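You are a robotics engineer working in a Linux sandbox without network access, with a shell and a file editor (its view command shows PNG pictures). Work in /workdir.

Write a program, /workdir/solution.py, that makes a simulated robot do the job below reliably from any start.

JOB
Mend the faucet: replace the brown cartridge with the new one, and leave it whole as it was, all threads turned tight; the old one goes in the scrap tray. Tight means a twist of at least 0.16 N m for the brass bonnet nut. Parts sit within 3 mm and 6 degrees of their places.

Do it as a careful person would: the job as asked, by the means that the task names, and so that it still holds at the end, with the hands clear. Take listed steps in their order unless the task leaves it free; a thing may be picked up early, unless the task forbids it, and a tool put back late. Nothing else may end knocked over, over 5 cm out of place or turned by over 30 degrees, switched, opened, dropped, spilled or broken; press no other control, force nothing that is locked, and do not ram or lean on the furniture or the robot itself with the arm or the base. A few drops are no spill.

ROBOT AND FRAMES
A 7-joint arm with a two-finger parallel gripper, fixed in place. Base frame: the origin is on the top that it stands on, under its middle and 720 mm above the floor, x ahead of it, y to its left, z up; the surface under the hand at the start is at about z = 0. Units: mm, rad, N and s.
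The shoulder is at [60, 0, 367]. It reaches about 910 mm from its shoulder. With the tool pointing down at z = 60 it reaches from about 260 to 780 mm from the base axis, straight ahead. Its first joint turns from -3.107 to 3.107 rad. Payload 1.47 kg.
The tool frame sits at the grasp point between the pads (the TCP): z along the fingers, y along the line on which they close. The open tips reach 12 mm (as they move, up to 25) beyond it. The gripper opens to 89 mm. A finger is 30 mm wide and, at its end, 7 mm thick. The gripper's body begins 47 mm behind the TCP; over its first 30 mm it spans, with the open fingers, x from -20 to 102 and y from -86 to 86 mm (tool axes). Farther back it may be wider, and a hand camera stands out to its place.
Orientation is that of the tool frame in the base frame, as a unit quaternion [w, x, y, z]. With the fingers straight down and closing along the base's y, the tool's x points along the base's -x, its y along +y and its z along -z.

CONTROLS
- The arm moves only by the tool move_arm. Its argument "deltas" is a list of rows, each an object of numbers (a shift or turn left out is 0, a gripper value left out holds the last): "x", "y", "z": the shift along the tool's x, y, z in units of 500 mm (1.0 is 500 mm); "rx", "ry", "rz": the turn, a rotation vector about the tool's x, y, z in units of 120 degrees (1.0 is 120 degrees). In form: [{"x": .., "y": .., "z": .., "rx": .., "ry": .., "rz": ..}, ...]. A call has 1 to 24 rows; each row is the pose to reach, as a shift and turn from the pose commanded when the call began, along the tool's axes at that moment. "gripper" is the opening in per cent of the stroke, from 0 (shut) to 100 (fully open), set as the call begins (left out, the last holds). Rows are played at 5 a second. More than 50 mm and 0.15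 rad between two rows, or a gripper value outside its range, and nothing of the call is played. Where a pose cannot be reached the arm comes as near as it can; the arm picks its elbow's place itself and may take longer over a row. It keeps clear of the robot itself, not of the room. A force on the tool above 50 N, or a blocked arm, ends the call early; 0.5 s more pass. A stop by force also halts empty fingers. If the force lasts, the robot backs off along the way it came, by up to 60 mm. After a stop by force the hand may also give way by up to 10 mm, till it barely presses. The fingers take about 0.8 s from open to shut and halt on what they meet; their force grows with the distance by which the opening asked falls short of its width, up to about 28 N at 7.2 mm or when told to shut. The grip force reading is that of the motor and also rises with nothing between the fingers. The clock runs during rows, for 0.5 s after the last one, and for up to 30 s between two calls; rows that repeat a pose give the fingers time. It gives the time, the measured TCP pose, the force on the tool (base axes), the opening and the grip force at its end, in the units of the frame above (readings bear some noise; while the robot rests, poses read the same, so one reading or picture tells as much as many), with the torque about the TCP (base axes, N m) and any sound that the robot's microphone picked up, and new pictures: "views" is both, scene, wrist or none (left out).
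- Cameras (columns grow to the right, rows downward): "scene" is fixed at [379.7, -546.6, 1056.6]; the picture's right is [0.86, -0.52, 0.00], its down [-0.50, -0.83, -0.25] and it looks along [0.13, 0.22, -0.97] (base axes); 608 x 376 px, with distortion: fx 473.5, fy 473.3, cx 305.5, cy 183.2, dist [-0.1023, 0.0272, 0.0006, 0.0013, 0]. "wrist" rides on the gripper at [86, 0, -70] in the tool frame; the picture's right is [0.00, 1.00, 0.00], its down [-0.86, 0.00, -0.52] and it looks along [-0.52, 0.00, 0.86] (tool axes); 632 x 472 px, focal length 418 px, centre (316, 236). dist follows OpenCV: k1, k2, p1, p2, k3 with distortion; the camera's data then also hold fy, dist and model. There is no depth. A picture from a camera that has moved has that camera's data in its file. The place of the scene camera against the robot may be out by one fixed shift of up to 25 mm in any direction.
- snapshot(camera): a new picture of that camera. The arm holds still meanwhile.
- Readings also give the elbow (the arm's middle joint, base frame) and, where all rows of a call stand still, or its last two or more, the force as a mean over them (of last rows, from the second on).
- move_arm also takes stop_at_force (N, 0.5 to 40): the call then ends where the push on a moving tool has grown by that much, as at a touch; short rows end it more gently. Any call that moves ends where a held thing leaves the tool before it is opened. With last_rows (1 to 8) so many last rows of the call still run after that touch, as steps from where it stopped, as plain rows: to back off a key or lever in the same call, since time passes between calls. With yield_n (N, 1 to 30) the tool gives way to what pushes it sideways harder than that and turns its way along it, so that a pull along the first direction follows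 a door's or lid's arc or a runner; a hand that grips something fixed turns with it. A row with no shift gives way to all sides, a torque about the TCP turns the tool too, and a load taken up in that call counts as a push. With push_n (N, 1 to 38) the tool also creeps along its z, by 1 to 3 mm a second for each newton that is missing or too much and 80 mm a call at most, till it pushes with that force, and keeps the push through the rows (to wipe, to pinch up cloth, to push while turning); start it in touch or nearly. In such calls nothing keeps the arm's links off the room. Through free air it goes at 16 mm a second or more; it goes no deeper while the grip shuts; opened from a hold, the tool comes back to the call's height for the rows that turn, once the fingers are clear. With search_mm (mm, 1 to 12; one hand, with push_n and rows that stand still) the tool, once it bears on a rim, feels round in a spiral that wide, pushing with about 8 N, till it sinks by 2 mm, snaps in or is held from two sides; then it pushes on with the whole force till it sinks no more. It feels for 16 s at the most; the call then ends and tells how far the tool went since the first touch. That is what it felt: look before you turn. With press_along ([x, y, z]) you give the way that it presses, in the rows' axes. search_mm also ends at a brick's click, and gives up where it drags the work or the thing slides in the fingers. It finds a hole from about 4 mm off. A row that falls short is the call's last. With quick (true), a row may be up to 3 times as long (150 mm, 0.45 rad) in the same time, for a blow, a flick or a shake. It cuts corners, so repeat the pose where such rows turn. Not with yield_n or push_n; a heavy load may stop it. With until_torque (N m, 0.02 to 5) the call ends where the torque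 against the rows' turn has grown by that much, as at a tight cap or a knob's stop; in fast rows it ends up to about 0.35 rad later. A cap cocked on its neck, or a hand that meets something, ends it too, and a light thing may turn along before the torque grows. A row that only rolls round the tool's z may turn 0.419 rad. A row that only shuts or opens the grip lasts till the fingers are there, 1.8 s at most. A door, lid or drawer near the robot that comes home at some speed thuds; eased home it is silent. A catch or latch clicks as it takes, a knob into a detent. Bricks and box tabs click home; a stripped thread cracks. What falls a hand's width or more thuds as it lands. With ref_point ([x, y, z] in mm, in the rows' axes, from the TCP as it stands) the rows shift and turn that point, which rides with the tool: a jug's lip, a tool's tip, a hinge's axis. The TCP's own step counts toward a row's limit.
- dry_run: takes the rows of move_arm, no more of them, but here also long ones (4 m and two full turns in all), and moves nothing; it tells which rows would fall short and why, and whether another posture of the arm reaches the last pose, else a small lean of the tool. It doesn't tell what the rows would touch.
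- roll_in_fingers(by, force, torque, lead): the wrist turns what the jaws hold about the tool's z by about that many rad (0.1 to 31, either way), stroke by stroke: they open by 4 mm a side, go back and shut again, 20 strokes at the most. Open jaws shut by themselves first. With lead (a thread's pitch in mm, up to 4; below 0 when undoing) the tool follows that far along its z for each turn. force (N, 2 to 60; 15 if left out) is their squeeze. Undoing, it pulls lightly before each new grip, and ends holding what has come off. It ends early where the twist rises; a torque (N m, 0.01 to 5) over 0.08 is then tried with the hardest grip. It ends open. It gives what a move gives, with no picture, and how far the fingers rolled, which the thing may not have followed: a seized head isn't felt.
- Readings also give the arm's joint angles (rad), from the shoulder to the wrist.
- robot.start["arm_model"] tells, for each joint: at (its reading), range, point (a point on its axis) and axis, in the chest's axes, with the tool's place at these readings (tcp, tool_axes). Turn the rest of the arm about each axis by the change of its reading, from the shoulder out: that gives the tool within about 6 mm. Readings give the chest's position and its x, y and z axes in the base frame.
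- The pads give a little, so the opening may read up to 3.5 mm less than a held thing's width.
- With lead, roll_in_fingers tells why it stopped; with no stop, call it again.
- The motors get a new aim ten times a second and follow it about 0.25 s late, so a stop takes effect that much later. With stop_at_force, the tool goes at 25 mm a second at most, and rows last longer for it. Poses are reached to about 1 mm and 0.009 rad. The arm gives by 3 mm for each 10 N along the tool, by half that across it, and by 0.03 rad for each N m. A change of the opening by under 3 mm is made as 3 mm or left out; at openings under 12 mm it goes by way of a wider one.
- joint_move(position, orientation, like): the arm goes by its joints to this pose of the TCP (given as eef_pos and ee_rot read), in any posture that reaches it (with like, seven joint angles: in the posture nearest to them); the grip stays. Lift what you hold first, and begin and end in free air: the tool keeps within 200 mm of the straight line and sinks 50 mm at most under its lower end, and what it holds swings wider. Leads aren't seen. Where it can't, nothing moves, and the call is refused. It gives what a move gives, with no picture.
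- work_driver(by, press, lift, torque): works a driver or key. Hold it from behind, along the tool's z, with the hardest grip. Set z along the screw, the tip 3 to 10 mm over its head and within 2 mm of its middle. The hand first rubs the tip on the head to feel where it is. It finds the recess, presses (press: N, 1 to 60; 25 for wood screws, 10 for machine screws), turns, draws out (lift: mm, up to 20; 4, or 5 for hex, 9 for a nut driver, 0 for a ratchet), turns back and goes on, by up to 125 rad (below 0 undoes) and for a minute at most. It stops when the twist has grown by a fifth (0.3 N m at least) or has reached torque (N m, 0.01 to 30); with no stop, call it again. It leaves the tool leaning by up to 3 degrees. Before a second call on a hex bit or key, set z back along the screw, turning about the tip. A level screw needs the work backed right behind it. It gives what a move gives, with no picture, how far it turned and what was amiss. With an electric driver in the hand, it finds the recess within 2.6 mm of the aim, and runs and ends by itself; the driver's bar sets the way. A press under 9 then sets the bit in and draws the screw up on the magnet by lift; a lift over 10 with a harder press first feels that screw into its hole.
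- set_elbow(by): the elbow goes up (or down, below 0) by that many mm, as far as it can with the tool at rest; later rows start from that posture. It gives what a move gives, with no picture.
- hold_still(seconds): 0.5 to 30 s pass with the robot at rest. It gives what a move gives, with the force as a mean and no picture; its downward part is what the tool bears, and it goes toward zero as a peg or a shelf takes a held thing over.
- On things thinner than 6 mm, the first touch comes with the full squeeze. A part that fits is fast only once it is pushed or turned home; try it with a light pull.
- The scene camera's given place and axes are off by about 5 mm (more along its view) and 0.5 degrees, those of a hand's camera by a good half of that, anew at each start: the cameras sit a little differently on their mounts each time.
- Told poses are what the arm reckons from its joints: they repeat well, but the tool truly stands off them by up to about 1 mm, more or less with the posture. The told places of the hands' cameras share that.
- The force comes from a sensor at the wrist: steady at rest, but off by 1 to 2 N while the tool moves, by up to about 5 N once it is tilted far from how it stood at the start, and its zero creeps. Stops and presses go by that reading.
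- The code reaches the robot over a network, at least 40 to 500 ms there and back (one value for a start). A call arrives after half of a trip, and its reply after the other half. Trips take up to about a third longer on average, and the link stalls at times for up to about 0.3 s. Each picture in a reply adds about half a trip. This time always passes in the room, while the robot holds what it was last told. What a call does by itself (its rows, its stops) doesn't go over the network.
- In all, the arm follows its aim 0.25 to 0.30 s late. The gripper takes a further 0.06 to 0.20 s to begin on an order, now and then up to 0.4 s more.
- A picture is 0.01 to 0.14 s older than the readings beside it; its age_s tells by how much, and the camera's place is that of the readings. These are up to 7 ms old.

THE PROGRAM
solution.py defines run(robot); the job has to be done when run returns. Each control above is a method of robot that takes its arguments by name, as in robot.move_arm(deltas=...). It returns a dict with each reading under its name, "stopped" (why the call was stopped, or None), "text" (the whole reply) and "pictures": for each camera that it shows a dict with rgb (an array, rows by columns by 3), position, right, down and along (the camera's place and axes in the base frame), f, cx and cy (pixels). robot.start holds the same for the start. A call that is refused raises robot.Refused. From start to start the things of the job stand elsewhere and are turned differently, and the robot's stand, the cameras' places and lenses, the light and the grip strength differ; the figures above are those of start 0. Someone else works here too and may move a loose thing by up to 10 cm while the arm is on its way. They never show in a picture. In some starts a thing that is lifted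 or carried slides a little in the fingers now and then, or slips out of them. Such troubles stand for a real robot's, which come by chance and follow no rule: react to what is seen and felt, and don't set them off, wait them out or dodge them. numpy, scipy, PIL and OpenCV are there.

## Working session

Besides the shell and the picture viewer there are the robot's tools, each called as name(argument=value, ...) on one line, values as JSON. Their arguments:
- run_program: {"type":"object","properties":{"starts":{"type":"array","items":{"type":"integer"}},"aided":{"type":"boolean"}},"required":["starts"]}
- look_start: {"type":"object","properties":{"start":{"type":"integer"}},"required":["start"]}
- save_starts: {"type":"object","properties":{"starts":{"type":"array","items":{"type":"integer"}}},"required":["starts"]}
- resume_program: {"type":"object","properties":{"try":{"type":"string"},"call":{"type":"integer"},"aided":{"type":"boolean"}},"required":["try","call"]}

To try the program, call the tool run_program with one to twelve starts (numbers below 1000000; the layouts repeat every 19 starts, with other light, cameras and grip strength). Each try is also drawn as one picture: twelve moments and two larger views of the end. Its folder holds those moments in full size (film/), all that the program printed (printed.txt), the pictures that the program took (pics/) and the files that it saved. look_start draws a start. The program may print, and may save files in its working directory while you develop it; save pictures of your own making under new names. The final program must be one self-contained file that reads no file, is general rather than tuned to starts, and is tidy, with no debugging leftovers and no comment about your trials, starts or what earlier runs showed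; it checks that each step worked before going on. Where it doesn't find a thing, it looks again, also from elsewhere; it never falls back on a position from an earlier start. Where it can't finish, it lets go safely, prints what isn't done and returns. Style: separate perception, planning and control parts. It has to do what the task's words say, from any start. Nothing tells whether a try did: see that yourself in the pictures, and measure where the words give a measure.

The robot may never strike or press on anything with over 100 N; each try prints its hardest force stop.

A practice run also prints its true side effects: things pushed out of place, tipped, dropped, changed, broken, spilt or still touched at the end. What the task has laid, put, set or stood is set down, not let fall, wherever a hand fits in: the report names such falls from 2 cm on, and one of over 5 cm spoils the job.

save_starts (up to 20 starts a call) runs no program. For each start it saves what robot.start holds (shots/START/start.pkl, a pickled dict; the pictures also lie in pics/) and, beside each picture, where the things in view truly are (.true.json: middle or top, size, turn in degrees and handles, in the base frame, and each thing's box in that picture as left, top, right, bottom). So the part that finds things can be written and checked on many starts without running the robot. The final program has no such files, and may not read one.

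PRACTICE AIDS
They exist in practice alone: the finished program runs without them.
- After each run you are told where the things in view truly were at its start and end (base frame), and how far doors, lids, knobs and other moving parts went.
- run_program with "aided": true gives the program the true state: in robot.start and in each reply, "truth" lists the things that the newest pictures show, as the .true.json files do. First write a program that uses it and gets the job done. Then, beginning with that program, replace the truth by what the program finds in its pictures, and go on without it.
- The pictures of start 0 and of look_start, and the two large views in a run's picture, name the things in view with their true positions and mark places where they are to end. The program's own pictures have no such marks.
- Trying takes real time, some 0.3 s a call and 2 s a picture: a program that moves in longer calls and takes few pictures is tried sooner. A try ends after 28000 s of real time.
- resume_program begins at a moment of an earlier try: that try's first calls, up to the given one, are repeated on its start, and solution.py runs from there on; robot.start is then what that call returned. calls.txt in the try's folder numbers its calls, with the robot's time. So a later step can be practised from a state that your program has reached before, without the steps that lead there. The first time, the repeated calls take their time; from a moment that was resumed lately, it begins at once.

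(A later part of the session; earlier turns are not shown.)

```bash
cd /workdir/dev; cat p3_plan.py p4_arm.py
```

```text
# ======================================================================================
# Planning
# ======================================================================================

def hand_points(opening):
    """Points on the outside of the hand, in the tool frame."""
    tip, half = tip_reach(opening), opening / 2
    points = []
    for side in (-1, 1):
        for x in (-15, 0, 15):
            for out, z in ((0, tip), (7, tip), (0, tip - 18), (11, tip - 18), (22, tip - 35), (32, -35), (40, -50)):
                points.append([x, side * (half + out), z])
    points += [[x, y, -50] for x in (-22, 0, 22) for y in (-40, -20, 0, 20, 40)]
    points += [[x, y, z] for x in (45, 65, 85, 105) for y in (-45, -22, 0, 22, 45) for z in (-47, -85)]
    points += [[118, y, z] for y in (-45, 0, 45) for z in (-75, -120)]
    for z in (-85, -130, -180, -240, -300):
        points += [[50 * math.cos(a), 62 * math.sin(a), z] for a in np.arange(12) * math.pi / 6]
    return np.array(points, float)


def reachable(place, axes):
    """Whether the wrist lies in the arm's comfortable range for this pose of the TCP."""
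    finger = axes[:, 2]
    knee = place - 247.0 * finger
    outward = at(toward(bearing(knee)), 0)
    wrist = knee - 76.0 * unit(outward - finger * (outward @ finger))
    return np.linalg.norm(wrist - SHOULDER) < 642.0 and radius(knee) > 215.0


def headings(xy, step=0.2, span=2.2):
    """Headings of the hand that keep the wrist roll off its limits, the most natural first."""
    turns = sorted(np.arange(-span, span + 1e-6, step), key=abs)
    return [bearing(xy) + turn for turn in turns]


def grip_pose(part, pose, heading, lean=0.0):
    """TCP and axes for gripping an upright part."""
    axes = hand_axes(heading, lean)
    if lean == 0.0:
        return pose.point(part.tip_height) + tip_reach(part.grip_width) * UP, axes
    height = max(part.height * 0.3, 4.0 + 10.0 * math.cos(lean) + 15.0 * abs(math.sin(lean)))
    return pose.point(height) - (tip_reach(part.width) - 10.0) * axes[:, 2], axes


def hand_for(held, pose, heading):
    """TCP and axes that bring a part, which lies at `held` in the tool frame, upright to `pose`."""
    axes = hand_axes(heading, math.atan2(held.up[0], -held.up[2]))
    return pose.foot - axes @ held.foot, axes


class Bench:
    """What stands where, and which poses of the hand keep clear of it."""

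    def __init__(self, mat, plate, tray):
        self.mat = mat          # its heading points away from the instruction card
        self.plate = plate      # its heading points along the spout
        self.tray = tray
        self.axis_on_plate = np.zeros(2)
        self.loose = {}
        self.stack = [OLD, WASHER, NUT, RING, DOME, LEVER]

    @property
    def axis(self):
        return self.plate.place(self.axis_on_plate)

    def seat(self, part):
        return standing(self.axis, part.seat_z, self.plate.heading)

    def floor(self, xy):
        """The height of the surface at a place."""
        for slab, z in ((self.plate, PLATE_Z), (self.tray, TRAY_FLOOR_Z), (self.mat, MAT_Z)):
            if slab.outside(xy) < 0:
                return z
        return 0.0

    def may_lie_at(self, part, point):
        """Whether a place is on the table, in front of the card and not taken by another thing."""
        others = [block for other, pose in self.loose.items() if other is not part for block in self.footprint(other, pose)]
        return (self.mat.outside(point) < 110.0 and self.mat.local(point)[0] > -MAT_HALF[0] - 20.0
                and apart(point, self.axis) > 30.0 and all(block.outside(point) > 0 for block in others))

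    def footprint(self, part, pose):
        top = max(pose.foot[2], pose.point(part.height)[2]) + part.width / 2 * math.sin(pose.tilt)
        blocks = [bar(pose.foot, pose.point(part.height), part.width / 2, top)]
        if part is LEVER:
            blocks.append(bar(pose.foot, pose.foot + pose.front * (LEVER_LENGTH - 8), 11.0, top))
        return blocks

    def obstacles(self, but=None):
        spout = toward(self.plate.heading)
        blocks = [self.plate, self.tray, post(self.axis, 28.0, COLLAR_Z),
                  bar(self.axis, self.axis + 108.0 * spout, 13.0, 92.0)]
        for part in self.stack:
            if part is not but:
                blocks += self.footprint(part, self.seat(part))
        for part, pose in self.loose.items():
            if part is not but:
                blocks += self.footprint(part, pose)
        return blocks

    def surround_gap(self, points):
        """Distance to the leaning card behind the mat and to whatever stands beyond its far end."""
        local = self.mat.local(points)
        behind = -local[..., 0] - MAT_HALF[0] - 12.0
        card = np.maximum(points[..., 2] * 0.454 - behind * 0.891, points[..., 2] - 268.0)
        far = -np.sign(self.mat.local(SHOULDER)[1]) * local[..., 1] - MAT_HALF[1]
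        rim = np.maximum(5.0 - far, points[..., 2] - 62.0)
        heap = np.maximum(35.0 - far, points[..., 2] - 120.0)
        return np.minimum(card, np.minimum(rim, heap))

    def gap(self, points, blocks):
        return float(min(self.surround_gap(points).min(), *(block.gap(points).min() for block in blocks)))

    def clearance(self, place, axes, opening, but=None):
        return self.gap(hand_points(opening) @ axes.T + place, self.obstacles(but))

    def choose_grip(self, part, pose, near=None):
        """The heading and lean with which the hand has the most room around an upright part."""
        options = []
        for lean in (0.0, 0.3, 0.5, 0.65, 0.8):
            choice = headings(pose.foot, span=2.2 if lean == 0.0 else 0.8)
            if part is LEVER:
                choice = [heading_of(pose.front), heading_of(-pose.front)]
            for heading in choice:
                place, axes = grip_pose(part, pose, heading, lean)
                roll = abs(wrap(heading - bearing(place)))
                if roll < 2.6 and reachable(place, axes):
                    room = min(self.clearance(place, axes, part.opening, part), 20.0)
                    detour = roll if near is None else abs(wrap(heading - near))
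                    options.append((room - 2.0 * detour - 25.0 * lean, room, heading, lean))
        return max(options)[1:] if options else None

    def choose_spot(self, part, held, start):
        """A free place on the mat near `start`, with room for the hand: (pose, heading)."""
        blocks = self.obstacles(part)
        grid = np.array([[u, v] for u in np.arange(-105, 106, 15) for v in np.arange(-355, 356, 15)], float)
        spots = self.mat.place(grid)
        reach = np.linalg.norm(spots - SHOULDER[:2], axis=1)
        free = np.min([block.outside(spots) for block in blocks], axis=0) - part.width / 2
        cost = np.linalg.norm(spots - start[:2], axis=1) + 8.0 * np.maximum(55.0 - free, 0)
        hand = hand_points(part.opening)
        best = None
        for i in [i for i in np.argsort(cost) if 275.0 < reach[i] < 660.0 and free[i] > 15.0][:120]:
            if best and best[0] < cost[i]:
                break
            for heading in headings(spots[i], step=0.4, span=1.6):
                pose = standing(spots[i], MAT_Z, heading)
                place, axes = hand_for(held, pose, heading)
                points = hand @ axes.T + place
                if part is LEVER:
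                    tip = pose.foot + pose.front * (LEVER_LENGTH + 15.0)
                    if self.mat.outside(tip) > 0:
                        continue
                    points = np.vstack([points, np.linspace(pose.foot, tip, 5)])
                if reachable(place, axes):
                    cramped = max(28.0 - self.gap(points, blocks), 0)
                    total = cost[i] + 25.0 * cramped + 10.0 * abs(wrap(heading - bearing(place)))
                    if best is None or total < best[0]:
                        best = (total, pose, heading)
        return best and best[1:]

    def crossing_height(self, start, end, opening, load, but=None):
        """The lowest TCP height at which hand and load pass over everything between two poses."""
        local = np.vstack([hand_points(opening)] + ([load] if load is not None else []))
        swept = np.vstack([local @ axes.T + at(place, 0) for place, axes in sweep(start, end, 20.0, 0.2)])
        blocks = self.obstacles(but)
        height = max(start[0][2], end[0][2])
        while height < 420.0 and self.gap(swept + height * UP, blocks) < 14.0:
            height += 10.0
        return height


def sweep(start, end, step, turn_step, wrist_roll=0.0):
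    """Poses along a straight line, with the wrist rolling the way round that its last joint allows."""
    (p0, axes0), (p1, axes1) = start, end
    (h0, lean0), (h1, lean1) = heading_and_lean(axes0), heading_and_lean(axes1)
    turn = wrap(h1 - h0)
    if abs(turn) > 0.05:
        wound = wrap(h0 - bearing(p0) + wrist_roll) - wrist_roll
        turn = wrap(bearing(p1) - bearing(p0)) + wrap(h1 - bearing(p1)) - wound
    count = max(1, math.ceil(max(np.linalg.norm(p1 - p0) / step, math.hypot(turn, lean1 - lean0) / turn_step)))
    return [(p0 + (p1 - p0) * t, hand_axes(h0 + turn * t, lean0 + (lean1 - lean0) * t))
            for t in np.linspace(0, 1, count + 1)]


# ======================================================================================
# Control: the arm
# ======================================================================================

class Trouble(Exception):
    """A step cannot be done."""


class Arm:
    """Moves in base-frame poses, and keeps track of the pose that was commanded."""

    def __init__(self, robot):
        self.robot = robot
        self.read(robot.start)
        self.resync()

    def read(self, reply):
        self.reply = reply
        self.place = np.array(reply["eef_pos"], float)
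        w, x, y, z = reply["ee_rot"]
        self.axes = Rotation.from_quat([x, y, z, w]).as_matrix()
        self.opening = float(reply["width"])
        self.wrist_roll = float(reply["joint angles"][6])
        self.force = np.array(reply.get("mean force", reply["contact_force"]), float)
        self.stopped = reply["stopped"]
        self.heard = str(reply.get("heard", ""))

    def resync(self, sag=0.0):
        """Take the measured pose for the commanded one, which is not known after some stops."""
        self.aim = self.place - sag * UP
        self.aim_axes = self.axes.copy()
        self.readings = 0

    def learn(self):
        """Blend a reading taken in free air into the estimate of the commanded pose."""
        self.readings += 1
        gain = max(1.0 / self.readings, 0.25)
        self.aim = self.aim + gain * (self.place - self.aim)
        self.aim_axes = spin(gain * Rotation.from_matrix(self.axes @ self.aim_axes.T).as_rotvec()) @ self.aim_axes

    def rows(self, poses):
        rows = []
        for place, axes in poses:
            shift = self.aim_axes.T @ (place - self.aim) / 500.0
            turn = Rotation.from_matrix(self.aim_axes.T @ axes).as_rotvec() / math.radians(120)
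            rows.append(dict(zip(("x", "y", "z", "rx", "ry", "rz"), map(float, [*shift, *turn]))))
        return rows

    def play(self, poses, opening=None, look=False, **options):
        """Run through poses; False if the arm was stopped on the way."""
        if opening is not None:
            options["gripper"] = float(np.clip(100.0 * opening / FULL_OPENING, 0, 100))
        while poses:
            batch, poses = poses[:22], poses[22:]
            if look and not poses:
                options["views"] = "wrist"
            self.read(self.robot.move_arm(deltas=self.rows(batch), **options))
            if self.stopped:
                way = batch[-1][0] - self.aim
                if "row's line" in self.stopped and np.linalg.norm(np.cross(unit(way), self.place - self.aim)) < 3.0:
                    self.aim = self.aim + unit(way) * ((self.place - self.aim) @ unit(way))
                else:
                    self.resync()
                return False
            self.aim, self.aim_axes = batch[-1]
        return True

    def move(self, *goals, step=45.0, rest=0, free=True, **options):
        poses, start, roll = [], (self.aim, self.aim_axes), self.wrist_roll
        for goal in goals:
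            poses += sweep(start, goal, step, 0.14, roll)[1:]
            if abs(wrap(heading_and_lean(goal[1])[0] - heading_and_lean(start[1])[0])) > 0.05:
                roll = 0.0
            start = goal
        done = self.play(poses + poses[-1:] * rest, **options)
        if done and free:
            self.learn()
        return done

    def shift(self, by, step=45.0, rest=0, **options):
        """Move in a straight line, with the hand's axes just as they are."""
        by = np.asarray(by, float)
        count = max(1, math.ceil(np.linalg.norm(by) / step))
        poses = [(self.aim + by * (i + 1) / count, self.aim_axes) for i in range(count)]
        return self.play(poses + poses[-1:] * rest, **options)

    def jaws(self, opening, **options):
        self.shift([0, 0, 0], opening=opening, rest=0 if opening == 0 else 2, **options)

    def feel(self, by, force=3.0):
        """Creep until something pushes back; True at a touch."""
        return not self.shift(by, step=4.0, stop_at_force=force) and "force" in self.stopped

    def press(self, force, seconds, **options):
        """Push down with a force, then take the load off again. Gives the height reached."""
        self.play([(self.aim, self.aim_axes)] * round(seconds * 5), push_n=force, **options)
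        self.resync(sag=0.3 * max(self.force[2], 0.0))
        height, heard, stopped = self.place[2], self.heard, self.stopped
        self.shift(self.place - self.aim)
        self.heard, self.stopped = heard, stopped
        return height

    def roll(self, **options):
        self.read(self.robot.roll_in_fingers(**options))
        self.resync()

    def raise_elbow(self):
        self.read(self.robot.set_elbow(by=150))
```

```bash
cd /workdir/dev; cat d1.py; cat lib.py data.py
```

```text
import pickle, re
NAMES={LEVER:'chrome faucet lever',DOME:'chrome dome cover',RING:'red limit ring',NUT:'brass bonnet nut',WASHER:'white thrust washer',OLD:'brown cartridge',NEW:'new cartridge'}
class Spy:
    def __init__(s,robot): s.r=robot; s.start=robot.start; s.Refused=robot.Refused; s.n=0; s.tag=''; s.T={}; s.shots=[]; s.note(robot.start)
    def note(s,o):
        s.seen={}
        for t in o.get('truth') or []:
            if 'centre' in t or t['name'] not in s.T or 'top' in s.T[t['name']]: s.T[t['name']]=t
            s.seen[t['name']]=t
        if o.get('pictures'):
            pics={k:{**v,'rgb':cv2.imencode('.png',v['rgb'])[1]} for k,v in o['pictures'].items()}
            s.shots.append(dict(tag=s.tag,call=s.n,pictures=pics,truth=o.get('truth'),**{k:o.get(k) for k in('eef_pos','ee_rot','width')}))
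    def __getattr__(s,name):
        def f(**k):
            o=getattr(s.r,name)(**k); s.n+=1
            if o.get('pictures'): s.note(o)
            if 'eef_pos' in o:
                ex=[l for l in o['text'].split('\n') if not l.startswith('joints allow') and l.split(':')[0] not in ('time','eef_pos','ee_rot','contact_force','moment','width','grasp_force','joint angles','elbow','chest position','chest axes','mean force')]
                s.log.write(f"{s.n} {s.tag} {name} { {a:b for a,b in k.items() if a!='deltas'} } t{o['time']} p{o['eef_pos']} F{o['contact_force']} M{o['moment']} w{o['width']} g{o['grasp_force']} q{o['joint angles']} {ex}\n"); s.log.flush()
            return o
        return f
    log=open('log.txt','w')
    def save(s): pickle.dump(s.shots,open('shots.pkl','wb'))
def tr(spy,part):
    t=spy.T.get(NAMES[part]); return t and (t['centre'],t['yaw'],t['tilt'],t['foot_top_z'],NAMES[part] in spy.seen)
def run(robot):
    spy=Spy(robot)
    try: job(spy)
    except Trouble as e: print('TROUBLE',e)
    finally: spy.save()
def job(spy):
    arm=Arm(spy); T=spy.T
    def tpose(part):
        t=T[NAMES[part]]; c=np.array(t['centre']); h=math.radians(t['yaw']-90)
        if part is LEVER: c[:2]-=29.7*toward(h)
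        return standing(c,MAT_Z if t['foot_top_z'][0]<14 else t['foot_top_z'][0],h)
    def view(target,dist,heading=None,lean=TOP_DOWN_LEAN):
        axes=hand_axes(bearing(target) if heading is None else heading,lean)
        return target-axes@(CAMERA_SIGHT*dist+CAMERA_PLACE),axes
    d=np.array(T['chrome dome cover']['centre']); n=np.array(T['new cartridge']['centre'])
    arm.shift([0,0,max(0,400-arm.place[2])])
    spy.tag='survey'
    for p in (d+(n-d)*0.9,(n+d)/2,d):
        arm.move(view(at(p,12),430),rest=2,look=True)
    b=T['faucet parts board']; h=math.radians(b['yaw']-90)
    mat=Slab(np.array(b['centre'][:2]),h,MAT_HALF,MAT_Z)
    if mat.local(SHOULDER)[0]>0: mat.heading+=math.pi
    t=T['scrap tray']; tray=Slab(np.array(t.get('centre',t.get('top'))[:2]),math.radians(t['yaw']),TRAY_HALF,TRAY_RIM_Z)
    bench=Bench(mat,Slab(d[:2],math.radians(T['faucet body']['yaw']-90),PLATE_HALF,PLATE_Z),tray)
    bench.loose[NEW]=tpose(NEW)
    H=bench.plate.heading
    spy.tag='calib'
    for hh,z in ((-1.6,230),(0,300),(1.6,230)):
        arm.move((at(bench.axis,z),hand_axes(bearing(bench.axis)+hh)),rest=2,look=True)
    state=dict(held=None,part=None)
    def lost(part):
        spy.tag='lost '+part.name
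        print('LOST',part.name,arm.place,arm.opening,arm.stopped,arm.heard)
        p=arm.place.copy()
        arm.shift([0,0,0],rest=5,look=True); print(tr(spy,part),arm.heard)
        arm.move((at(p,max(p[2],300)),arm.aim_axes),opening=88)
        arm.move(view(at(p,12),430),rest=2,views='both'); print(tr(spy,part))
        arm.move(view(at(bench.axis,12),430),rest=2,views='both'); print(tr(spy,part))
        raise Trouble('lost')
    def ok(res):
        part=state['part']
        if part and arm.opening<part.grip_width-5: lost(part)
        if not res: print('STOP',spy.tag,arm.stopped,arm.opening); raise Trouble('stop')
    def travel(place,axes,opening=None,**k):
        part,held=state['part'],state['held']; load=None
        if part:
            load=np.array([held.foot+[part.width/2*math.cos(a),part.width/2*math.sin(a),0] for a in np.arange(8)*math.pi/4])
            if part is LEVER: load=np.vstack([load,held.foot+[75,0,-15],held.foot+[45,0,-15]])
        z=bench.crossing_height((arm.aim,arm.aim_axes),(place,axes),max(arm.opening,opening or 0),load,part)
        ok(arm.move((at(arm.aim,z),arm.aim_axes),(at(place,z),axes),(place,axes),opening=opening,rest=1,**k))
    def rel(part):
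        t=T[NAMES[part]]; 
        return np.round(arm.axes.T@(np.array(t['centre'])-arm.place),1),t['tilt'],NAMES[part] in spy.seen
    def take(part,pose,heading,lean=0.0,loose=False):
        for i in range(3):
            spy.tag='hover '+part.name
            place,axes=grip_pose(part,pose,heading,lean)
            rise=max(part.height-part.tip_height+20,45) if loose else STEM_Z+35-part.seat_z-part.tip_height
            travel(place+UP*rise,axes,part.opening,look=True)
            if not loose: break
            new=tpose(part)
            if apart(new.foot,pose.foot)>3: print('MOVED',part.name,pose.foot,new.foot,tr(spy,part))
            far=apart(new.foot,pose.foot)>6
            if apart(new.foot,pose.foot)>1.2: pose=new; bench.loose[part]=pose
            if not far: break
            _,heading,lean=bench.choose_grip(part,pose,heading)
        place,axes=grip_pose(part,pose,heading,lean)
        ok(arm.move((place+UP*rise,axes),(place,axes),step=15,rest=1))
        spy.tag='grip '+part.name
        arm.jaws(0,look=True); print('grip',part.name,arm.opening,arm.reply['grasp_force'],arm.force,rel(part))
        if abs(arm.opening-(part.grip_width if not lean else 25))>2: raise Trouble('grip')
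        state.update(part=part,held=pose.within(arm.axes,arm.place)); state['held'].foot[1]=0
        bench.loose.pop(part,None)
        if part in bench.stack: bench.stack.remove(part)
    def pull(part):
        spy.tag='lift '+part.name
        F=[]
        if part in (DOME,OLD):
            for i in range(4 if part is not OLD else 6):
                arm.shift([0,0,2.0],rest=2); F.append((round(float(arm.force[2]),1),round(float(arm.place[2]),1),arm.heard))
            print('  pull',F)
        z=arm.aim[2]+ (COLLAR_Z if part is OLD else STEM_Z)+15-(state['held'].moved(arm.axes,arm.place).foot[2])
        ok(arm.move((at(arm.aim,z+5),arm.aim_axes),step=15,rest=1,look=True)); print('  lifted',rel(part),arm.heard)
        if T[NAMES[part]]['foot_top_z'][0]<(COLLAR_Z if part is OLD else STEM_Z)+2: raise Trouble('not clear')
    def put(part,pose,heading):
        spy.tag='carry '+part.name
        place,axes=hand_for(state['held'],pose,heading)
        travel(place+UP*(30 if part is OLD else 15),axes,look=True); print('  carried',rel(part),arm.heard)
        arm.feel([0,0,-22 if part is not OLD else -37]); ok(True); print('  touch',round(arm.place[2]-place[2],1))
        spy.tag='put '+part.name
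        arm.jaws(part.opening); state.update(part=None)
        arm.shift([0,0,max(part.height-part.tip_height+20,45)],step=25,rest=1,look=True); print('  put',np.round(pose.foot),tr(spy,part))
        bench.loose[part]=pose
    def park(part):
        pose,heading=bench.choose_spot(part,state['held'],arm.place); put(part,pose,heading)
    for part in (LEVER,DOME,RING,NUT,WASHER,OLD):
        take(part,bench.seat(part),H)
        if part is NUT:
            spy.tag='unscrew'
            for i in range(3):
                arm.roll(by=-30,force=30,lead=-1.5); print('  roll',arm.reply.get('fingers rolled'),arm.place,arm.stopped)
                if arm.opening<45: break
            state['held']=Pose(np.array([0,0,tip_reach(42)+NUT.tip_height]),-UP)
        pull(part)
        if part is NUT:
            ok(arm.move((arm.aim,hand_axes(H)))); print('  q',arm.reply['joint angles'])
        if part is OLD:
            t=T['scrap tray']; c=np.array(t.get('centre',t.get('top'))[:2])
            if apart(c,tray.middle)>3: print('MOVED tray',c,tray.middle)
            if radius(c)>690: c=c-toward(bearing(c))*15
            put(part,standing(c,TRAY_FLOOR_Z),bearing(c))
        else: park(part)
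    for part in (NEW,WASHER,NUT,RING,DOME,LEVER):
        pose=bench.loose[part]; room,heading,lean=bench.choose_grip(part,pose); print(part.name,'room',round(room),'lean',lean)
        take(part,pose,heading,lean,True)
        if lean:
            ok(arm.shift([0,0,20],step=10)); park(part); pose=bench.loose[part]=tpose(part); room,heading,lean=bench.choose_grip(part,pose); take(part,pose,heading,lean,True)
        ok(arm.shift([0,0,20],step=10))
        spy.tag='bring '+part.name
        seat=bench.seat(part); place,axes=hand_for(state['held'],seat,H)
        top=(COLLAR_Z if part is NEW else STEM_Z)+12-part.seat_z
        travel(place+UP*top,axes,look=True); print('  brought',rel(part),arm.heard)
        if apart(T['faucet body']['centre'],bench.axis+27*toward(H))>2: print('MOVED faucet',T['faucet body'])
        spy.tag='fit '+part.name
        ok(arm.move((place+UP*(top-8),axes),rest=1)); print('  pre',np.round(arm.place-place,1)); arm.feel([0,0,-top+4]); ok(True); print('  touch',np.round(arm.place-place,1))
        if arm.place[2]-place[2]>{NEW:14,NUT:8}.get(part,3):
            z=arm.press(8,2,search_mm=3); print('  search',np.round(arm.place-place,1),arm.stopped)
        if part is NEW:
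            for f in (10,18,26):
                z=arm.press(f,2); print('  press',f,round(z-place[2],1),arm.heard)
        if part is NUT:
            for i in range(2):
                arm.roll(by=31,force=30,lead=1.5,torque=0.25); print('  roll',arm.reply.get('fingers rolled'),arm.place,arm.stopped,arm.heard)
                if arm.stopped: break
        arm.jaws(part.opening); state.update(part=None); bench.stack.append(part)
        spy.tag='fitted '+part.name
        arm.move((at(arm.aim,STEM_Z+45),arm.aim_axes),step=25)
        arm.move((at(bench.axis,STEM_Z+45),hand_axes(H)),rest=1,look=True); print('  fitted',tr(spy,part))
        if part is DOME:
            arm.jaws(18); arm.feel([0,0,-45]); print('  top',arm.place)
            for f in (8,14,20,26):
                z=arm.press(f,1.6); print('  press',f,z,arm.heard)
                if arm.heard: break
            arm.move((at(bench.axis,STEM_Z+45),hand_axes(H)),rest=1,look=True); print('  fitted',tr(spy,part))
    arm.shift([0,0,80])
import glob,os
from data import *
src=''.join(open('/workdir/dev/'+f).read() for f in sorted(os.listdir('/workdir/dev')) if f[0]=='p' and f[1] in '0123' and f.endswith('.py'))
open('/tmp/libsrc.py','w').write(src)
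exec(compile(src,'/tmp/libsrc.py','exec'))
np.set_printoptions(precision=2,suppress=True,linewidth=200)
def hand_of(s):
    w,x,y,z=s['ee_rot']; return np.array(s['eef_pos'],float),Rotation.from_quat([x,y,z,w]).as_matrix(),s['width']
def wview(s,m=np.zeros(6)): return View(s['pictures']['wrist'],hand_of(s),m)
def truth(s,name):
    for t in s['truth'] or []:
        if t['name']==name: return t
def draw(v,pts,col=(255,0,255),im=None,r=1,s=1):
    if im is None: im=cv2.resize(v.rgb,None,fx=s,fy=s,interpolation=cv2.INTER_CUBIC).clip(0,255).astype(np.uint8)
    for p in v.project(np.asarray(pts)):
        q=((p+0.5)*s-0.5)
        if np.all(np.abs(q)<1e4): cv2.circle(im,(int(round(q[0]*16)),int(round(q[1]*16))),int(r*16),col,-1,cv2.LINE_AA,4)
    return im
def slabpts(sl,z=None):
    h=sl.half; c=np.array([[1,1],[1,-1],[-1,-1],[-1,1],[1,1]])*h
    return np.array([at(sl.place(p),sl.top if z is None else z) for a,b in zip(c,c[1:]) for p in np.linspace(a,b,20)])
NAMES={LEVER:'chrome faucet lever',DOME:'chrome dome cover',RING:'red limit ring',NUT:'brass bonnet nut',WASHER:'white thrust washer',OLD:'brown cartridge',NEW:'new cartridge'}
def calib(S,show=False):
    d=np.array(truth(S[0],'chrome dome cover')['centre']); sg=[]; P0=standing(d,36,math.radians(truth(S[0],'faucet body')['yaw']-90))
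    C=np.array([[a*65,b*75,0] for a in(-1,1) for b in(-1,1)],float)
    for s in S[:8]:
        if s['tag'] in('calib','hover lever') or s is S[3]:
            v=wview(s); p,_=slide_onto(PLATE,P0,v,grid([1,0,0],[0,1,0],10,1)); p=refine(PLATE,p,[v],[10,10,15,.02,.02,.05])
            sg.append((v,np.vstack([find_dots(v,at(d,183),25),v.project(C@p.axes.T+p.foot)])))
    marks=np.vstack([[sg[0][0].on_level(p,182.8) for p in sg[0][1][:2]],C@P0.axes.T+P0.foot])
    m,marks,e=calibrate(sg,marks)
    if show: print(m[:3],np.degrees(m[3:]),marks[:,2],marks[2:].mean(0)-P0.foot,e)
    calib.axis=marks[2:].mean(0); calib.dots=marks[:2]
    return m
def tpose(s,part,S=None):
    t=truth(s,NAMES[part]); c=np.array(t['centre']); h=math.radians(t['yaw']-90)
    if part is LEVER: c[:2]-=29.7*toward(h); return standing(c,max(c[2]-9,12) if t['tilt']>2 else c[2]-11.5,h)
    return standing(c,12 if t['foot_top_z'][0]<13 else c[2]-part.height/2,h)
def zoom(v,shape,pose,h,s=3,half=70,half_y=None,spacing=5):
    c=v.project(pose.point(h)); hy=half_y or half
    im=draw(v,outline(shape,pose,v,spacing)[0],r=1.2,s=s) if shape else draw(v,np.zeros((0,3)),s=s)
    im=cv2.copyMakeBorder(im,200*s,200*s,200*s,200*s,cv2.BORDER_CONSTANT); x,y=((c+200)*s).astype(int)
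    return im[y-hy*s:y+hy*s,x-half*s:x+half*s]
RUNS=('013_start1','013_start3','013_start5','013_start18')
import pickle, cv2, numpy as np
def load(run):
    S=pickle.load(open(f'/workdir/runs/{run}/shots.pkl','rb'))
    for s in S:
        for k,v in s['pictures'].items():
            v['rgb']=cv2.imdecode(v['rgb'],cv2.IMREAD_COLOR)
    return S
def sheet(ims,cols,out,labels=None,scale=1):
    ims=[np.ascontiguousarray(i if i.ndim==3 else np.dstack([i]*3)) for i in ims]
    if scale!=1: ims=[cv2.resize(i,None,fx=scale,fy=scale,interpolation=cv2.INTER_AREA if scale<1 else cv2.INTER_CUBIC) for i in ims]
    h=max(i.shape[0] for i in ims); w=max(i.shape[1] for i in ims)
    M=np.zeros((h*((len(ims)+cols-1)//cols),w*cols,3),np.uint8)
    for n,i in enumerate(ims):
        i=np.clip(i,0,255).astype(np.uint8).copy()
        if labels: cv2.putText(i,str(labels[n]),(3,12),cv2.FONT_HERSHEY_SIMPLEX,0.42,(255,0,255),1,cv2.LINE_AA)
        M[n//cols*h:n//cols*h+i.shape[0],n%cols*w:n%cols*w+i.shape[1]]=i
    cv2.imwrite(out,M[...,::-1])
```

```bash
cd /workdir/runs; ls; ls 013_start3; cut -c1-420 013_start3/log.txt | sed -n 1,75p
```

```text
002_start0
003_start0
004_start0
005_start0
006_start0
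007_start0
008_start0
009_start0
010_start0
011_start0
012_start3
013_start1
013_start18
013_start3
013_start5
calls.txt
film
film.png
log.txt
pics
printed.txt
shots.pkl
solution.py
1  move_arm {} t0.9 p[116.6, -346.6, 440.2] F[0.1, -0.1, 0.0] M[0.02, 0.02, 0.0] w88.9 g0.0 q[-1.529, -0.433, 0.094, 2.133, 0.04, 1.44, 1.693] []
2 survey move_arm {'views': 'wrist'} t5.0 p[388.3, -685.2, 337.2] F[0.0, 0.2, -0.2] M[-0.05, 0.01, 0.0] w88.9 g0.2 q[-1.403, 0.695, 0.405, 1.295, -0.391, 0.667, 0.211] []
3 survey move_arm {'views': 'wrist'} t7.0 p[277.6, -580.4, 337.6] F[-0.2, 0.1, -0.2] M[-0.02, -0.01, 0.02] w88.9 g0.0 q[-1.709, 0.204, 0.51, 2.011, -0.211, 0.414, 0.148] []
4 survey move_arm {'views': 'wrist'} t9.3 p[142.8, -449.2, 337.9] F[-0.1, 0.0, -0.3] M[-0.03, 0.0, 0.01] w88.9 g0.1 q[-1.752, -0.379, 0.38, 2.58, 0.325, 0.391, -0.236] []
5 calib move_arm {'views': 'wrist'} t13.1 p[149.2, -486.2, 230.8] F[0.0, 0.0, 0.0] M[0.01, 0.01, -0.01] w88.9 g0.1 q[-2.187, 0.295, 0.841, 2.077, -0.283, 0.892, 1.805] []
6 calib move_arm {'views': 'wrist'} t16.7 p[149.1, -486.2, 300.3] F[0.2, -0.1, -0.3] M[0.01, 0.01, -0.01] w88.9 g0.2 q[-2.515, 0.274, 1.211, 1.984, -0.29, 1.075, 0.215] []
7 calib move_arm {'views': 'wrist'} t20.3 p[149.1, -486.0, 230.4] F[0.1, 0.1, -0.1] M[-0.03, 0.02, 0.0] w88.9 g0.1 q[-2.574, 0.642, 1.339, 2.046, -0.733, 1.058, -1.087] []
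8 hover lever move_arm {'gripper': 58.55855855855856, 'views': 'wrist'} t25.3 p[148.7, -486.2, 234.2] F[-0.1, 0.0, -0.2] M[0.0, -0.01, -0.01] w51.9 g0.1 q[-2.248, 0.304, 0.906, 2.077, -0.304, 0.897, 1.028] []
9 hover lever move_arm {} t27.4 p[149.3, -486.1, 187.1] F[-0.1, 0.1, -0.2] M[-0.02, -0.01, -0.01] w51.9 g0.1 q[-2.192, 0.407, 0.841, 2.11, -0.422, 0.799, 1.108] []
10 grip lever move_arm {'gripper': 0.0, 'views': 'wrist'} t29.2 p[149.2, -486.0, 187.2] F[-0.3, 0.2, -0.2] M[-0.02, -0.02, -0.01] w32.0 g28.2 q[-2.194, 0.407, 0.841, 2.11, -0.422, 0.799, 1.108] []
11 lift lever move_arm {'views': 'wrist'} t30.9 p[149.3, -485.7, 221.3] F[0.2, 0.1, -1.0] M[-0.01, 0.03, -0.01] w32.0 g27.9 q[-2.251, 0.339, 0.913, 2.087, -0.349, 0.873, 1.059] []
12 carry lever move_arm {'views': 'wrist'} t33.8 p[11.2, -426.7, 54.2] F[-0.1, 0.1, -0.8] M[-0.01, -0.01, 0.0] w32.0 g27.9 q[-2.288, 0.555, 0.517, 2.332, -0.721, 0.407, 0.524] []
13 carry lever move_arm {'stop_at_force': 3.0} t35.7 p[11.9, -426.1, 39.9] F[-0.1, 0.1, -0.9] M[-0.01, 0.0, 0.0] w32.0 g27.5 q[-2.272, 0.6, 0.492, 2.316, -0.784, 0.389, 0.572] ["stopped in row 6: the force on the tool changed by as much as was asked; the commanded pose now lies on the row's line, as far along as the tool got"]
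14 put lever move_arm {'gripper': 58.55855855855856} t37.4 p[11.9, -427.2, 39.8] F[0.1, -0.1, -0.1] M[0.02, 0.01, 0.0] w51.9 g0.0 q[-2.272, 0.602, 0.492, 2.313, -0.782, 0.391, 0.571] []
15 put lever move_arm {'views': 'wrist'} t38.8 p[11.8, -426.6, 84.8] F[0.0, -0.1, -0.2] M[0.02, 0.0, 0.0] w52.3 g0.1 q[-2.372, 0.471, 0.623, 2.36, -0.628, 0.468, 0.457] []
16 hover dome move_arm {'gripper': 78.82882882882883, 'views': 'wrist'} t41.6 p[149.0, -486.6, 231.3] F[-0.1, 0.0, 0.0] M[0.0, -0.02, -0.01] w70.6 g0.0 q[-2.225, 0.309, 0.885, 2.075, -0.307, 0.895, 1.028] []
17 hover dome move_arm {} t44.0 p[149.1, -486.5, 145.7] F[0.0, -0.2, -0.1] M[0.02, 0.0, 0.0] w70.6 g0.0 q[-2.108, 0.489, 0.74, 2.121, -0.508, 0.714, 1.171] []
18 grip dome move_arm {'gripper': 0.0, 'views': 'wrist'} t45.9 p[148.8, -486.1, 145.5] F[-0.1, 0.0, 0.1] M[0.01, 0.01, 0.01] w49.9 g27.5 q[-2.108, 0.489, 0.738, 2.121, -0.508, 0.716, 1.171] []
19 lift dome move_arm {} t47.3 p[148.8, -486.1, 145.5] F[0.4, -2.0, -5.6] M[0.0, -0.02, 0.0] w49.9 g28.1 q[-2.108, 0.487, 0.738, 2.121, -0.508, 0.714, 1.171] []
20 lift dome move_arm {} t48.7 p[148.7, -486.1, 149.8] F[0.1, 0.0, -0.6] M[0.01, 0.02, 0.0] w49.9 g27.2 q[-2.114, 0.478, 0.745, 2.121, -0.497, 0.723, 1.164] ['heard: pop']
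21 lift dome move_arm {} t50.1 p[148.9, -485.9, 151.7] F[-0.2, -0.4, -0.4] M[0.06, -0.03, 0.0] w49.9 g28.2 q[-2.14, 0.485, 0.775, 2.119, -0.515, 0.733, 1.176] []
22 lift dome move_arm {} t51.5 p[148.6, -486.0, 153.3] F[-0.3, 0.1, -0.4] M[-0.01, -0.04, 0.0] w49.9 g27.7 q[-2.142, 0.48, 0.778, 2.119, -0.51, 0.737, 1.173] []
23 lift dome move_arm {'views': 'wrist'} t53.5 p[148.6, -486.0, 241.1] F[0.1, 0.1, -0.5] M[-0.01, 0.01, 0.0] w49.9 g27.8 q[-2.257, 0.293, 0.918, 2.066, -0.298, 0.918, 1.03] []
24 carry dome move_arm {'views': 'wrist'} t56.7 p[65.4, -331.6, 72.7] F[-0.2, 0.0, -0.4] M[0.01, -0.03, 0.0] w49.9 g27.7 q[-2.264, 0.284, 0.569, 2.697, -0.658, 0.253, 0.483] []
25 carry dome move_arm {'stop_at_force': 3.0} t58.7 p[65.4, -332.3, 58.0] F[-0.1, -0.1, -0.5] M[0.01, -0.01, 0.0] w49.9 g28.1 q[-2.171, 0.344, 0.454, 2.67, -0.764, 0.218, 0.569] ["stopped in row 6: the force on the tool changed by as much as was asked; the commanded pose now lies on the row's line, as far along as the tool got"]
26 put dome move_arm {'gripper': 78.82882882882883} t60.4 p[65.4, -332.3, 57.9] F[-0.2, -0.2, -0.4] M[0.03, -0.03, 0.0] w69.8 g0.0 q[-2.169, 0.344, 0.454, 2.67, -0.764, 0.216, 0.569] []
27 put dome move_arm {'views': 'wrist'} t61.9 p[64.9, -332.5, 110.3] F[-0.1, -0.2, -0.3] M[0.03, -0.01, 0.0] w69.8 g0.1 q[-2.463, 0.106, 0.855, 2.74, -0.248, 0.339, 0.178] []
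28 hover limit ring move_arm {'gripper': 49.54954954954955, 'views': 'wrist'} t64.8 p[149.1, -486.6, 234.5] F[-0.2, 0.1, -0.1] M[-0.02, -0.03, 0.0] w44.1 g0.1 q[-2.33, 0.342, 1.0, 2.072, -0.365, 0.911, 1.072] []
29 hover limit ring move_arm {} t67.0 p[149.2, -486.0, 166.6] F[-0.1, 0.0, -0.2] M[0.0, 0.0, 0.0] w44.1 g0.0 q[-2.224, 0.482, 0.871, 2.114, -0.531, 0.775, 1.182] []
30 grip limit ring move_arm {'gripper': 0.0, 'views': 'wrist'} t68.4 p[149.1, -485.8, 166.4] F[-0.1, 0.2, 0.1] M[-0.03, -0.02, 0.0] w28.1 g27.9 q[-2.224, 0.482, 0.871, 2.115, -0.531, 0.775, 1.182] []
31 lift limit ring move_arm {'views': 'wrist'} t70.3 p[149.6, -486.0, 220.3] F[0.0, -0.1, -0.2] M[0.01, 0.0, -0.01] w28.1 g28.1 q[-2.318, 0.374, 0.986, 2.086, -0.405, 0.883, 1.1] []
32 carry limit ring move_arm {'views': 'wrist'} t73.7 p[266.7, -574.8, 53.4] F[-0.3, 0.0, -0.1] M[-0.01, -0.02, 0.0] w28.1 g28.0 q[-1.82, 1.082, 0.777, 1.532, -0.902, 0.911, 0.496] []
33 carry limit ring move_arm {'stop_at_force': 3.0} t75.8 p[266.2, -575.7, 38.0] F[0.0, 0.3, 0.5] M[0.03, 0.01, 0.0] w28.1 g27.8 q[-1.803, 1.11, 0.75, 1.515, -0.908, 0.89, 0.494] ["stopped in row 6: the force on the tool changed by as much as was asked; the commanded pose now lies on the row's line, as far along as the tool got"]
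34 put limit ring move_arm {'gripper': 49.54954954954955} t77.5 p[266.2, -575.7, 38.0] F[-0.1, 0.0, 0.0] M[0.0, 0.0, 0.01] w44.1 g0.0 q[-1.803, 1.11, 0.75, 1.513, -0.908, 0.89, 0.494] []
35 put limit ring move_arm {'views': 'wrist'} t78.8 p[265.7, -574.8, 83.1] F[-0.3, 0.0, -0.1] M[0.0, -0.04, 0.0] w44.1 g0.0 q[-1.831, 1.016, 0.791, 1.553, -0.846, 0.939, 0.471] []
36 hover bonnet nut move_arm {'gripper': 67.56756756756756, 'views': 'wrist'} t82.2 p[148.6, -486.1, 232.2] F[0.0, 0.0, 0.0] M[-0.01, 0.0, 0.0] w60.1 g0.1 q[-2.34, 0.346, 1.009, 2.08, -0.374, 0.902, 1.075] []
37 hover bonnet nut move_arm {} t84.8 p[148.4, -485.8, 139.4] F[-0.1, -0.2, -0.1] M[0.04, -0.03, 0.01] w60.1 g0.1 q[-2.178, 0.539, 0.81, 2.117, -0.592, 0.724, 1.222] []
38 grip bonnet nut move_arm {'gripper': 0.0, 'views': 'wrist'} t86.7 p[148.5, -486.0, 139.6] F[-0.1, 0.1, 0.1] M[-0.02, 0.0, 0.0] w42.1 g28.2 q[-2.178, 0.538, 0.81, 2.117, -0.592, 0.724, 1.222] []
39 unscrew roll_in_fingers {'by': -30, 'force': 30, 'lead': -1.5} t162.2 p[149.3, -486.8, 143.2] F[0.0, -0.3, -0.1] M[0.05, 0.01, -0.01] w63.2 g0.1 q[-2.019, 0.461, 0.648, 2.126, -0.454, 0.689, -3.06] ['fingers rolled: -16.773', 'strokes: 7']
40 unscrew roll_in_fingers {'by': -30, 'force': 30, 'lead': -1.5} t194.5 p[149.5, -485.9, 149.9] F[-0.1, -0.2, -1.0] M[0.03, -0.02, 0.0] w42.1 g27.8 q[-2.032, 0.445, 0.661, 2.128, -0.438, 0.702, -3.07] ['fingers rolled: -6.283', 'strokes: 3', 'stopped: it has come off its thread and is still held']
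41 lift bonnet nut move_arm {'views': 'wrist'} t196.7 p[149.5, -485.9, 231.9] F[0.1, -0.1, -1.0] M[0.02, 0.02, 0.0] w42.1 g27.3 q[-2.403, 0.403, 1.093, 2.066, -0.45, 0.935, -3.061] []
42 lift bonnet nut move_arm {} t201.9 p[149.3, -485.7, 231.6] F[0.0, -0.2, -0.9] M[0.03, 0.0, 0.0] w42.1 g28.1 q[-1.937, 0.23, 0.572, 2.089, -0.161, 0.864, -0.194] []
43 lift bonnet nut move_arm {} t204.2 p[149.5, -485.8, 231.9] F[0.0, -0.1, -1.4] M[0.02, -0.01, 0.0] w42.1 g27.8 q[-1.817, 0.215, 0.445, 2.091, -0.117, 0.857, 0.894] []
44 carry bonnet nut move_arm {'views': 'wrist'} t207.5 p[128.2, -649.9, 63.7] F[0.0, -0.4, -1.0] M[0.06, 0.02, 0.0] w42.1 g28.0 q[-1.73, 1.03, 0.379, 1.318, -0.431, 0.874, 0.23] []
45 carry bonnet nut move_arm {'stop_at_force': 3.0} t209.6 p[128.7, -650.3, 48.7] F[0.1, -0.1, -0.5] M[0.02, 0.02, 0.01] w42.1 g27.6 q[-1.719, 1.063, 0.367, 1.3, -0.433, 0.857, 0.23] ["stopped in row 6: the force on the tool changed by as much as was asked; the commanded pose now lies on the row's line, as far along as the tool got"]
46 put bonnet nut move_arm {'gripper': 67.56756756756756} t211.3 p[128.4, -650.1, 48.7] F[0.1, -0.3, -0.2] M[0.04, 0.01, 0.01] w60.5 g0.0 q[-1.719, 1.061, 0.367, 1.302, -0.433, 0.855, 0.23] []
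47 put bonnet nut move_arm {'views': 'wrist'} t212.6 p[128.4, -649.9, 93.5] F[-0.1, -0.2, 0.0] M[0.04, -0.02, 0.0] w60.5 g0.0 q[-1.73, 0.969, 0.38, 1.333, -0.401, 0.915, 0.218] []
48 hover washer move_arm {'gripper': 49.54954954954955, 'views': 'wrist'} t215.8 p[149.1, -486.1, 234.0] F[0.0, -0.2, 0.0] M[0.04, 0.0, 0.0] w44.5 g0.0 q[-1.761, 0.204, 0.386, 2.089, -0.103, 0.862, 0.883] []
49 hover washer move_arm {} t218.2 p[148.7, -486.2, 156.3] F[0.1, -0.2, -0.1] M[0.02, 0.02, 0.0] w44.5 g0.1 q[-1.763, 0.363, 0.38, 2.14, -0.215, 0.67, 0.962] []
50 grip washer move_arm {'gripper': 0.0, 'views': 'wrist'} t219.8 p[148.5, -486.4, 156.5] F[0.2, -0.1, 0.0] M[0.0, 0.03, 0.01] w28.9 g28.1 q[-1.765, 0.363, 0.38, 2.14, -0.215, 0.67, 0.962] []
51 lift washer move_arm {'views': 'wrist'} t221.9 p[149.2, -485.7, 219.6] F[0.2, -0.1, -0.2] M[0.01, 0.04, 0.0] w28.9 g27.5 q[-1.773, 0.236, 0.4, 2.098, -0.119, 0.834, 0.894] []
52 carry washer move_arm {'views': 'wrist'} t225.1 p[-73.6, -449.1, 52.5] F[0.2, 0.0, -0.3] M[0.0, 0.02, 0.0] w28.9 g27.6 q[-2.058, 0.553, 0.175, 2.224, -0.248, 0.38, 0.18] []
53 carry washer move_arm {'stop_at_force': 3.0} t227.1 p[-73.5, -449.6, 37.3] F[0.0, -0.4, 0.0] M[0.03, -0.02, 0.0] w28.9 g28.0 q[-2.04, 0.599, 0.154, 2.21, -0.257, 0.349, 0.187] ["stopped in row 6: the force on the tool changed by as much as was asked; the commanded pose now lies on the row's line, as far along as the tool got"]
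54 put washer move_arm {'gripper': 49.54954954954955} t228.6 p[-73.5, -449.5, 37.3] F[0.0, -0.2, -0.3] M[0.03, -0.01, 0.0] w43.7 g0.1 q[-2.04, 0.599, 0.154, 2.21, -0.257, 0.349, 0.187] []
55 put washer move_arm {'views': 'wrist'} t230.0 p[-73.1, -448.6, 82.3] F[0.1, -0.2, -0.4] M[0.03, 0.01, 0.0] w44.1 g0.0 q[-2.07, 0.468, 0.195, 2.243, -0.204, 0.445, 0.148] []
56 hover old cartridge move_arm {'gripper': 49.54954954954955, 'views': 'wrist'} t233.3 p[149.0, -486.2, 234.4] F[0.1, -0.2, -0.2] M[0.03, 0.01, 0.0] w44.1 g0.1 q[-1.81, 0.211, 0.438, 2.084, -0.117, 0.867, 0.894] []
57 hover old cartridge move_arm {} t236.0 p[148.5, -485.8, 140.0] F[-0.1, -0.3, -0.1] M[0.06, -0.02, 0.01] w44.1 g0.0 q[-1.772, 0.403, 0.384, 2.143, -0.25, 0.637, 0.984] []
58 grip old cartridge move_arm {'gripper': 0.0, 'views': 'wrist'} t237.8 p[148.7, -485.9, 140.2] F[0.7, -0.9, -0.3] M[-0.1, -0.1, 0.03] w25.0 g28.4 q[-1.772, 0.401, 0.384, 2.143, -0.25, 0.637, 0.984] []
59 lift old cartridge move_arm {} t239.2 p[148.7, -485.9, 140.2] F[0.7, -2.6, -4.7] M[0.01, -0.05, 0.09] w25.0 g27.6 q[-1.772, 0.401, 0.384, 2.143, -0.248, 0.635, 0.984] []
60 lift old cartridge move_arm {} t240.7 p[148.7, -485.8, 140.2] F[1.1, -4.1, -9.8] M[-0.11, -0.04, 0.02] w25.0 g27.7 q[-1.772, 0.401, 0.384, 2.145, -0.248, 0.635, 0.984] []
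61 lift old cartridge move_arm {} t242.0 p[148.4, -485.3, 141.0] F[1.1, -5.1, -12.7] M[-0.13, -0.05, 0.02] w25.0 g28.2 q[-1.772, 0.398, 0.384, 2.147, -0.244, 0.635, 0.983] []
62 lift old cartridge move_arm {} t243.3 p[148.4, -485.0, 141.1] F[1.6, -4.9, -15.0] M[-0.17, -0.07, 0.01] w25.0 g27.2 q[-1.773, 0.398, 0.384, 2.147, -0.243, 0.637, 0.979] []
63 lift old cartridge move_arm {} t244.6 p[148.5, -484.7, 142.5] F[0.4, -5.1, -16.2] M[-0.19, -0.03, 0.02] w25.0 g27.7 q[-1.772, 0.394, 0.384, 2.147, -0.241, 0.641, 0.981] []
64 lift old cartridge move_arm {} t245.9 p[148.5, -484.6, 144.9] F[0.5, -5.2, -16.0] M[-0.15, -0.03, 0.01] w25.0 g27.5 q[-1.773, 0.387, 0.386, 2.149, -0.236, 0.646, 0.977] []
65 lift old cartridge move_arm {'views': 'wrist'} t247.5 p[148.8, -485.8, 184.1] F[-0.1, -0.3, -0.6] M[0.04, -0.02, 0.0] w25.0 g27.6 q[-1.785, 0.304, 0.407, 2.128, -0.176, 0.74, 0.935] []
66 carry old cartridge move_arm {'views': 'wrist'} t250.9 p[362.2, -631.1, 90.2] F[-0.2, -0.1, -0.6] M[0.01, -0.03, 0.01] w25.0 g28.1 q[-1.367, 1.199, 0.497, 0.942, -0.525, 1.101, 0.208] []
67 carry old cartridge move_arm {'stop_at_force': 3.0} t253.7 p[362.2, -631.8, 61.5] F[-0.5, -0.2, 0.6] M[0.04, -0.03, 0.01] w25.0 g27.9 q[-1.351, 1.257, 0.476, 0.913, -0.525, 1.068, 0.202] ["stopped in row 10: the force on the tool changed by as much as was asked; the commanded pose now lies on the row's line, as far along as the tool got"]
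68 put old cartridge move_arm {'gripper': 49.54954954954955} t255.5 p[362.2, -631.8, 61.5] F[0.1, -0.3, -0.2] M[0.04, 0.0, 0.01] w43.7 g0.1 q[-1.351, 1.257, 0.476, 0.913, -0.525, 1.066, 0.202] []
69 put old cartridge move_arm {'views': 'wrist'} t257.2 p[362.2, -631.6, 140.5] F[-0.2, -0.1, -0.2] M[0.02, -0.04, 0.0] w43.7 g0.1 q[-1.361, 1.119, 0.49, 0.934, -0.475, 1.182, 0.185] []
70 hover new cartridge move_arm {'gripper': 45.04504504504504, 'views': 'wrist'} t259.8 p[427.9, -737.9, 109.5] F[-0.2, 0.0, -0.3] M[-0.03, -0.04, 0.04] w39.8 g0.1 q[-1.395, 1.353, 0.524, 0.894, -0.585, 0.372, -0.035] []
71 hover new cartridge move_arm {} t262.0 p[426.9, -737.8, 47.6] F[-0.1, 0.2, -0.4] M[-0.05, -0.03, 0.01] w39.8 g0.2 q[-1.34, 1.538, 0.52, 0.709, -0.555, 0.356, -0.105] []
72 grip new cartridge move_arm {'gripper': 0.0, 'views': 'wrist'} t263.3 p[426.8, -737.7, 47.3] F[-0.2, 0.2, -0.5] M[-0.04, -0.06, 0.03] w24.6 g28.0 q[-1.34, 1.539, 0.52, 0.709, -0.555, 0.356, -0.105] []
73 grip new cartridge move_arm {} t264.6 p[427.1, -737.4, 67.5] F[0.0, -0.2, -1.0] M[-0.02, -0.02, 0.02] w24.6 g28.5 q[-1.377, 1.478, 0.553, 0.784, -0.635, 0.363, -0.045] []
74 carry new cartridge move_arm {'views': 'wrist'} t267.1 p[224.8, -629.3, 61.4] F[0.2, 0.6, -0.8] M[-0.11, 0.04, 0.01] w24.6 g27.9 q[-0.817, 0.963, -0.579, 1.874, -0.487, -0.176, 1.182] []
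75 carry new cartridge move_arm {'stop_at_force': 3.0} t269.2 p[225.9, -630.3, 47.1] F[-0.5, 1.1, 1.0] M[-0.05, 0.07, 0.01] w24.6 g28.0 q[-0.815, 1.009, -0.579, 1.85, -0.466, -0.19, 1.185] ["stopped in row 6: the force on the tool changed by as much as was asked; the commanded pose now lies on the row's line, as far along as the tool got"]
```

```bash
cd /workdir/dev; cat t11.py; cat pr.sh; cat mont.py
```

```text
from lib import *
ims=[]
for run in RUNS:
    S=load(run); m=calib(S); h=math.radians(truth(S[0],'faucet body')['yaw']-90)
    plate=Slab(calib.axis[:2],h,PLATE_HALF,PLATE_Z); held=None; print('==',run); out={}
    for s in S[7:]:
        k,_,name=s['tag'].partition(' '); part=[p for p in NAMES if p.name==name][0]; v=wview(s,m); atf=apart(s['eef_pos'],plate.middle)<8; txt=k[:3]
        t=truth(s,NAMES[part])
        if atf and k!='grip':
            q=follow_plate(v,plate); txt+=' P'+(str(plate.local(q.middle).round(1)) if q else 'None')
        if atf and k in('hover','fitted'):
            p,sc=find_on_axis(part,standing(plate.middle,part.seat_z,h),v,0,3); txt+=f' {plate.local(p.foot).round(1)} {sc:.2f}'
            p2,sc=find_on_axis(part,standing(plate.middle,part.seat_z,h),v,12,0); txt+=f' z{p2.foot[2]-part.seat_z:.1f} {sc:.2f}'
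            if part is LEVER: txt+=f' tilt {math.degrees(p.tilt):.1f} yaw {math.degrees(wrap(heading_of(p.front)-h)):.1f}'
        elif k in('put','hover') and part is not OLD:
            g=tpose(s,part); g.foot[2]=12; g.foot[:2]+=[3,-2]; p=find_resting(part,g,v); txt+=' None' if p is None else f' {match(part.shape,p,v):.2f}'
            if p is None:
                p=slide_onto(part.shape,g,v,level_grid(8,.5))[0]; txt+=f' {match(part.shape,p,v):.2f} {has_colour(part,p,v)}'; ims.append(zoom(v,part.shape,p,30,3,80))
        if k=='grip':
            p,sc=centre_in_hand(part,p,v); held=p.within(*v.hand[1::-1]); txt+=f' {held.foot.round(1)} {sc:.2f}'
        if k in('lift','carry','bring'):
            p0=held.moved(*v.hand[1::-1]); p,sc=follow_in_hand(part,p0,v); txt+=f' {sc:.2f}'+('' if p is p0 else f' SLID {(p.foot-p0.foot).round(1)} {math.degrees(p.tilt):.0f}')
        out.setdefault(name,[]).append(txt)
    for n,l in out.items(): print(n[:6],*l,sep='|')
if ims: sheet(ims,4,'/tmp/a.png')
#!/bin/bash
d=$(ls -d /workdir/runs/* | tail -1); echo $d; ls $d/pics | grep png | tr '\n' ' '; echo; tail -1 $d/calls.txt; sed -e 's/q \[[^]]*\]//' -e 's/,\? \?"joints allow[^"]*"//' $d/printed.txt | cut -c1-${1:-260}
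import sys
from PIL import Image, ImageDraw
# mont.py out cols [crop=l,t,r,b] [scale=s] files...
out=sys.argv[1]; cols=int(sys.argv[2]); crop=None; sc=1; rot=0; ims=[]
for f in sys.argv[3:]:
    if f.startswith('crop='): crop=None if f=='crop=' else tuple(map(int,f[5:].split(',')))
    elif f.startswith('scale='): sc=float(f[6:])
    elif f.startswith('rot='): rot=int(f[4:])
    else:
        im=Image.open(f).convert('RGB')
        if crop: im=im.crop(crop)
        if rot: im=im.rotate(rot)
        im=im.resize((int(im.width*sc),int(im.height*sc)),Image.BICUBIC if sc>1 else Image.LANCZOS)
        ImageDraw.Draw(im).text((3,3),'/'.join(x for x in f.split('/')[-3:] if x!='pics')[-28:],fill=(255,0,255))
        ims.append(im)
w=max(i.width for i in ims); h=max(i.height for i in ims)
M=Image.new('RGB',(w*cols,h*((len(ims)+cols-1)//cols)))
for i,im in enumerate(ims): M.paste(im,(i%cols*w,i//cols*h))
M.save(out)
```

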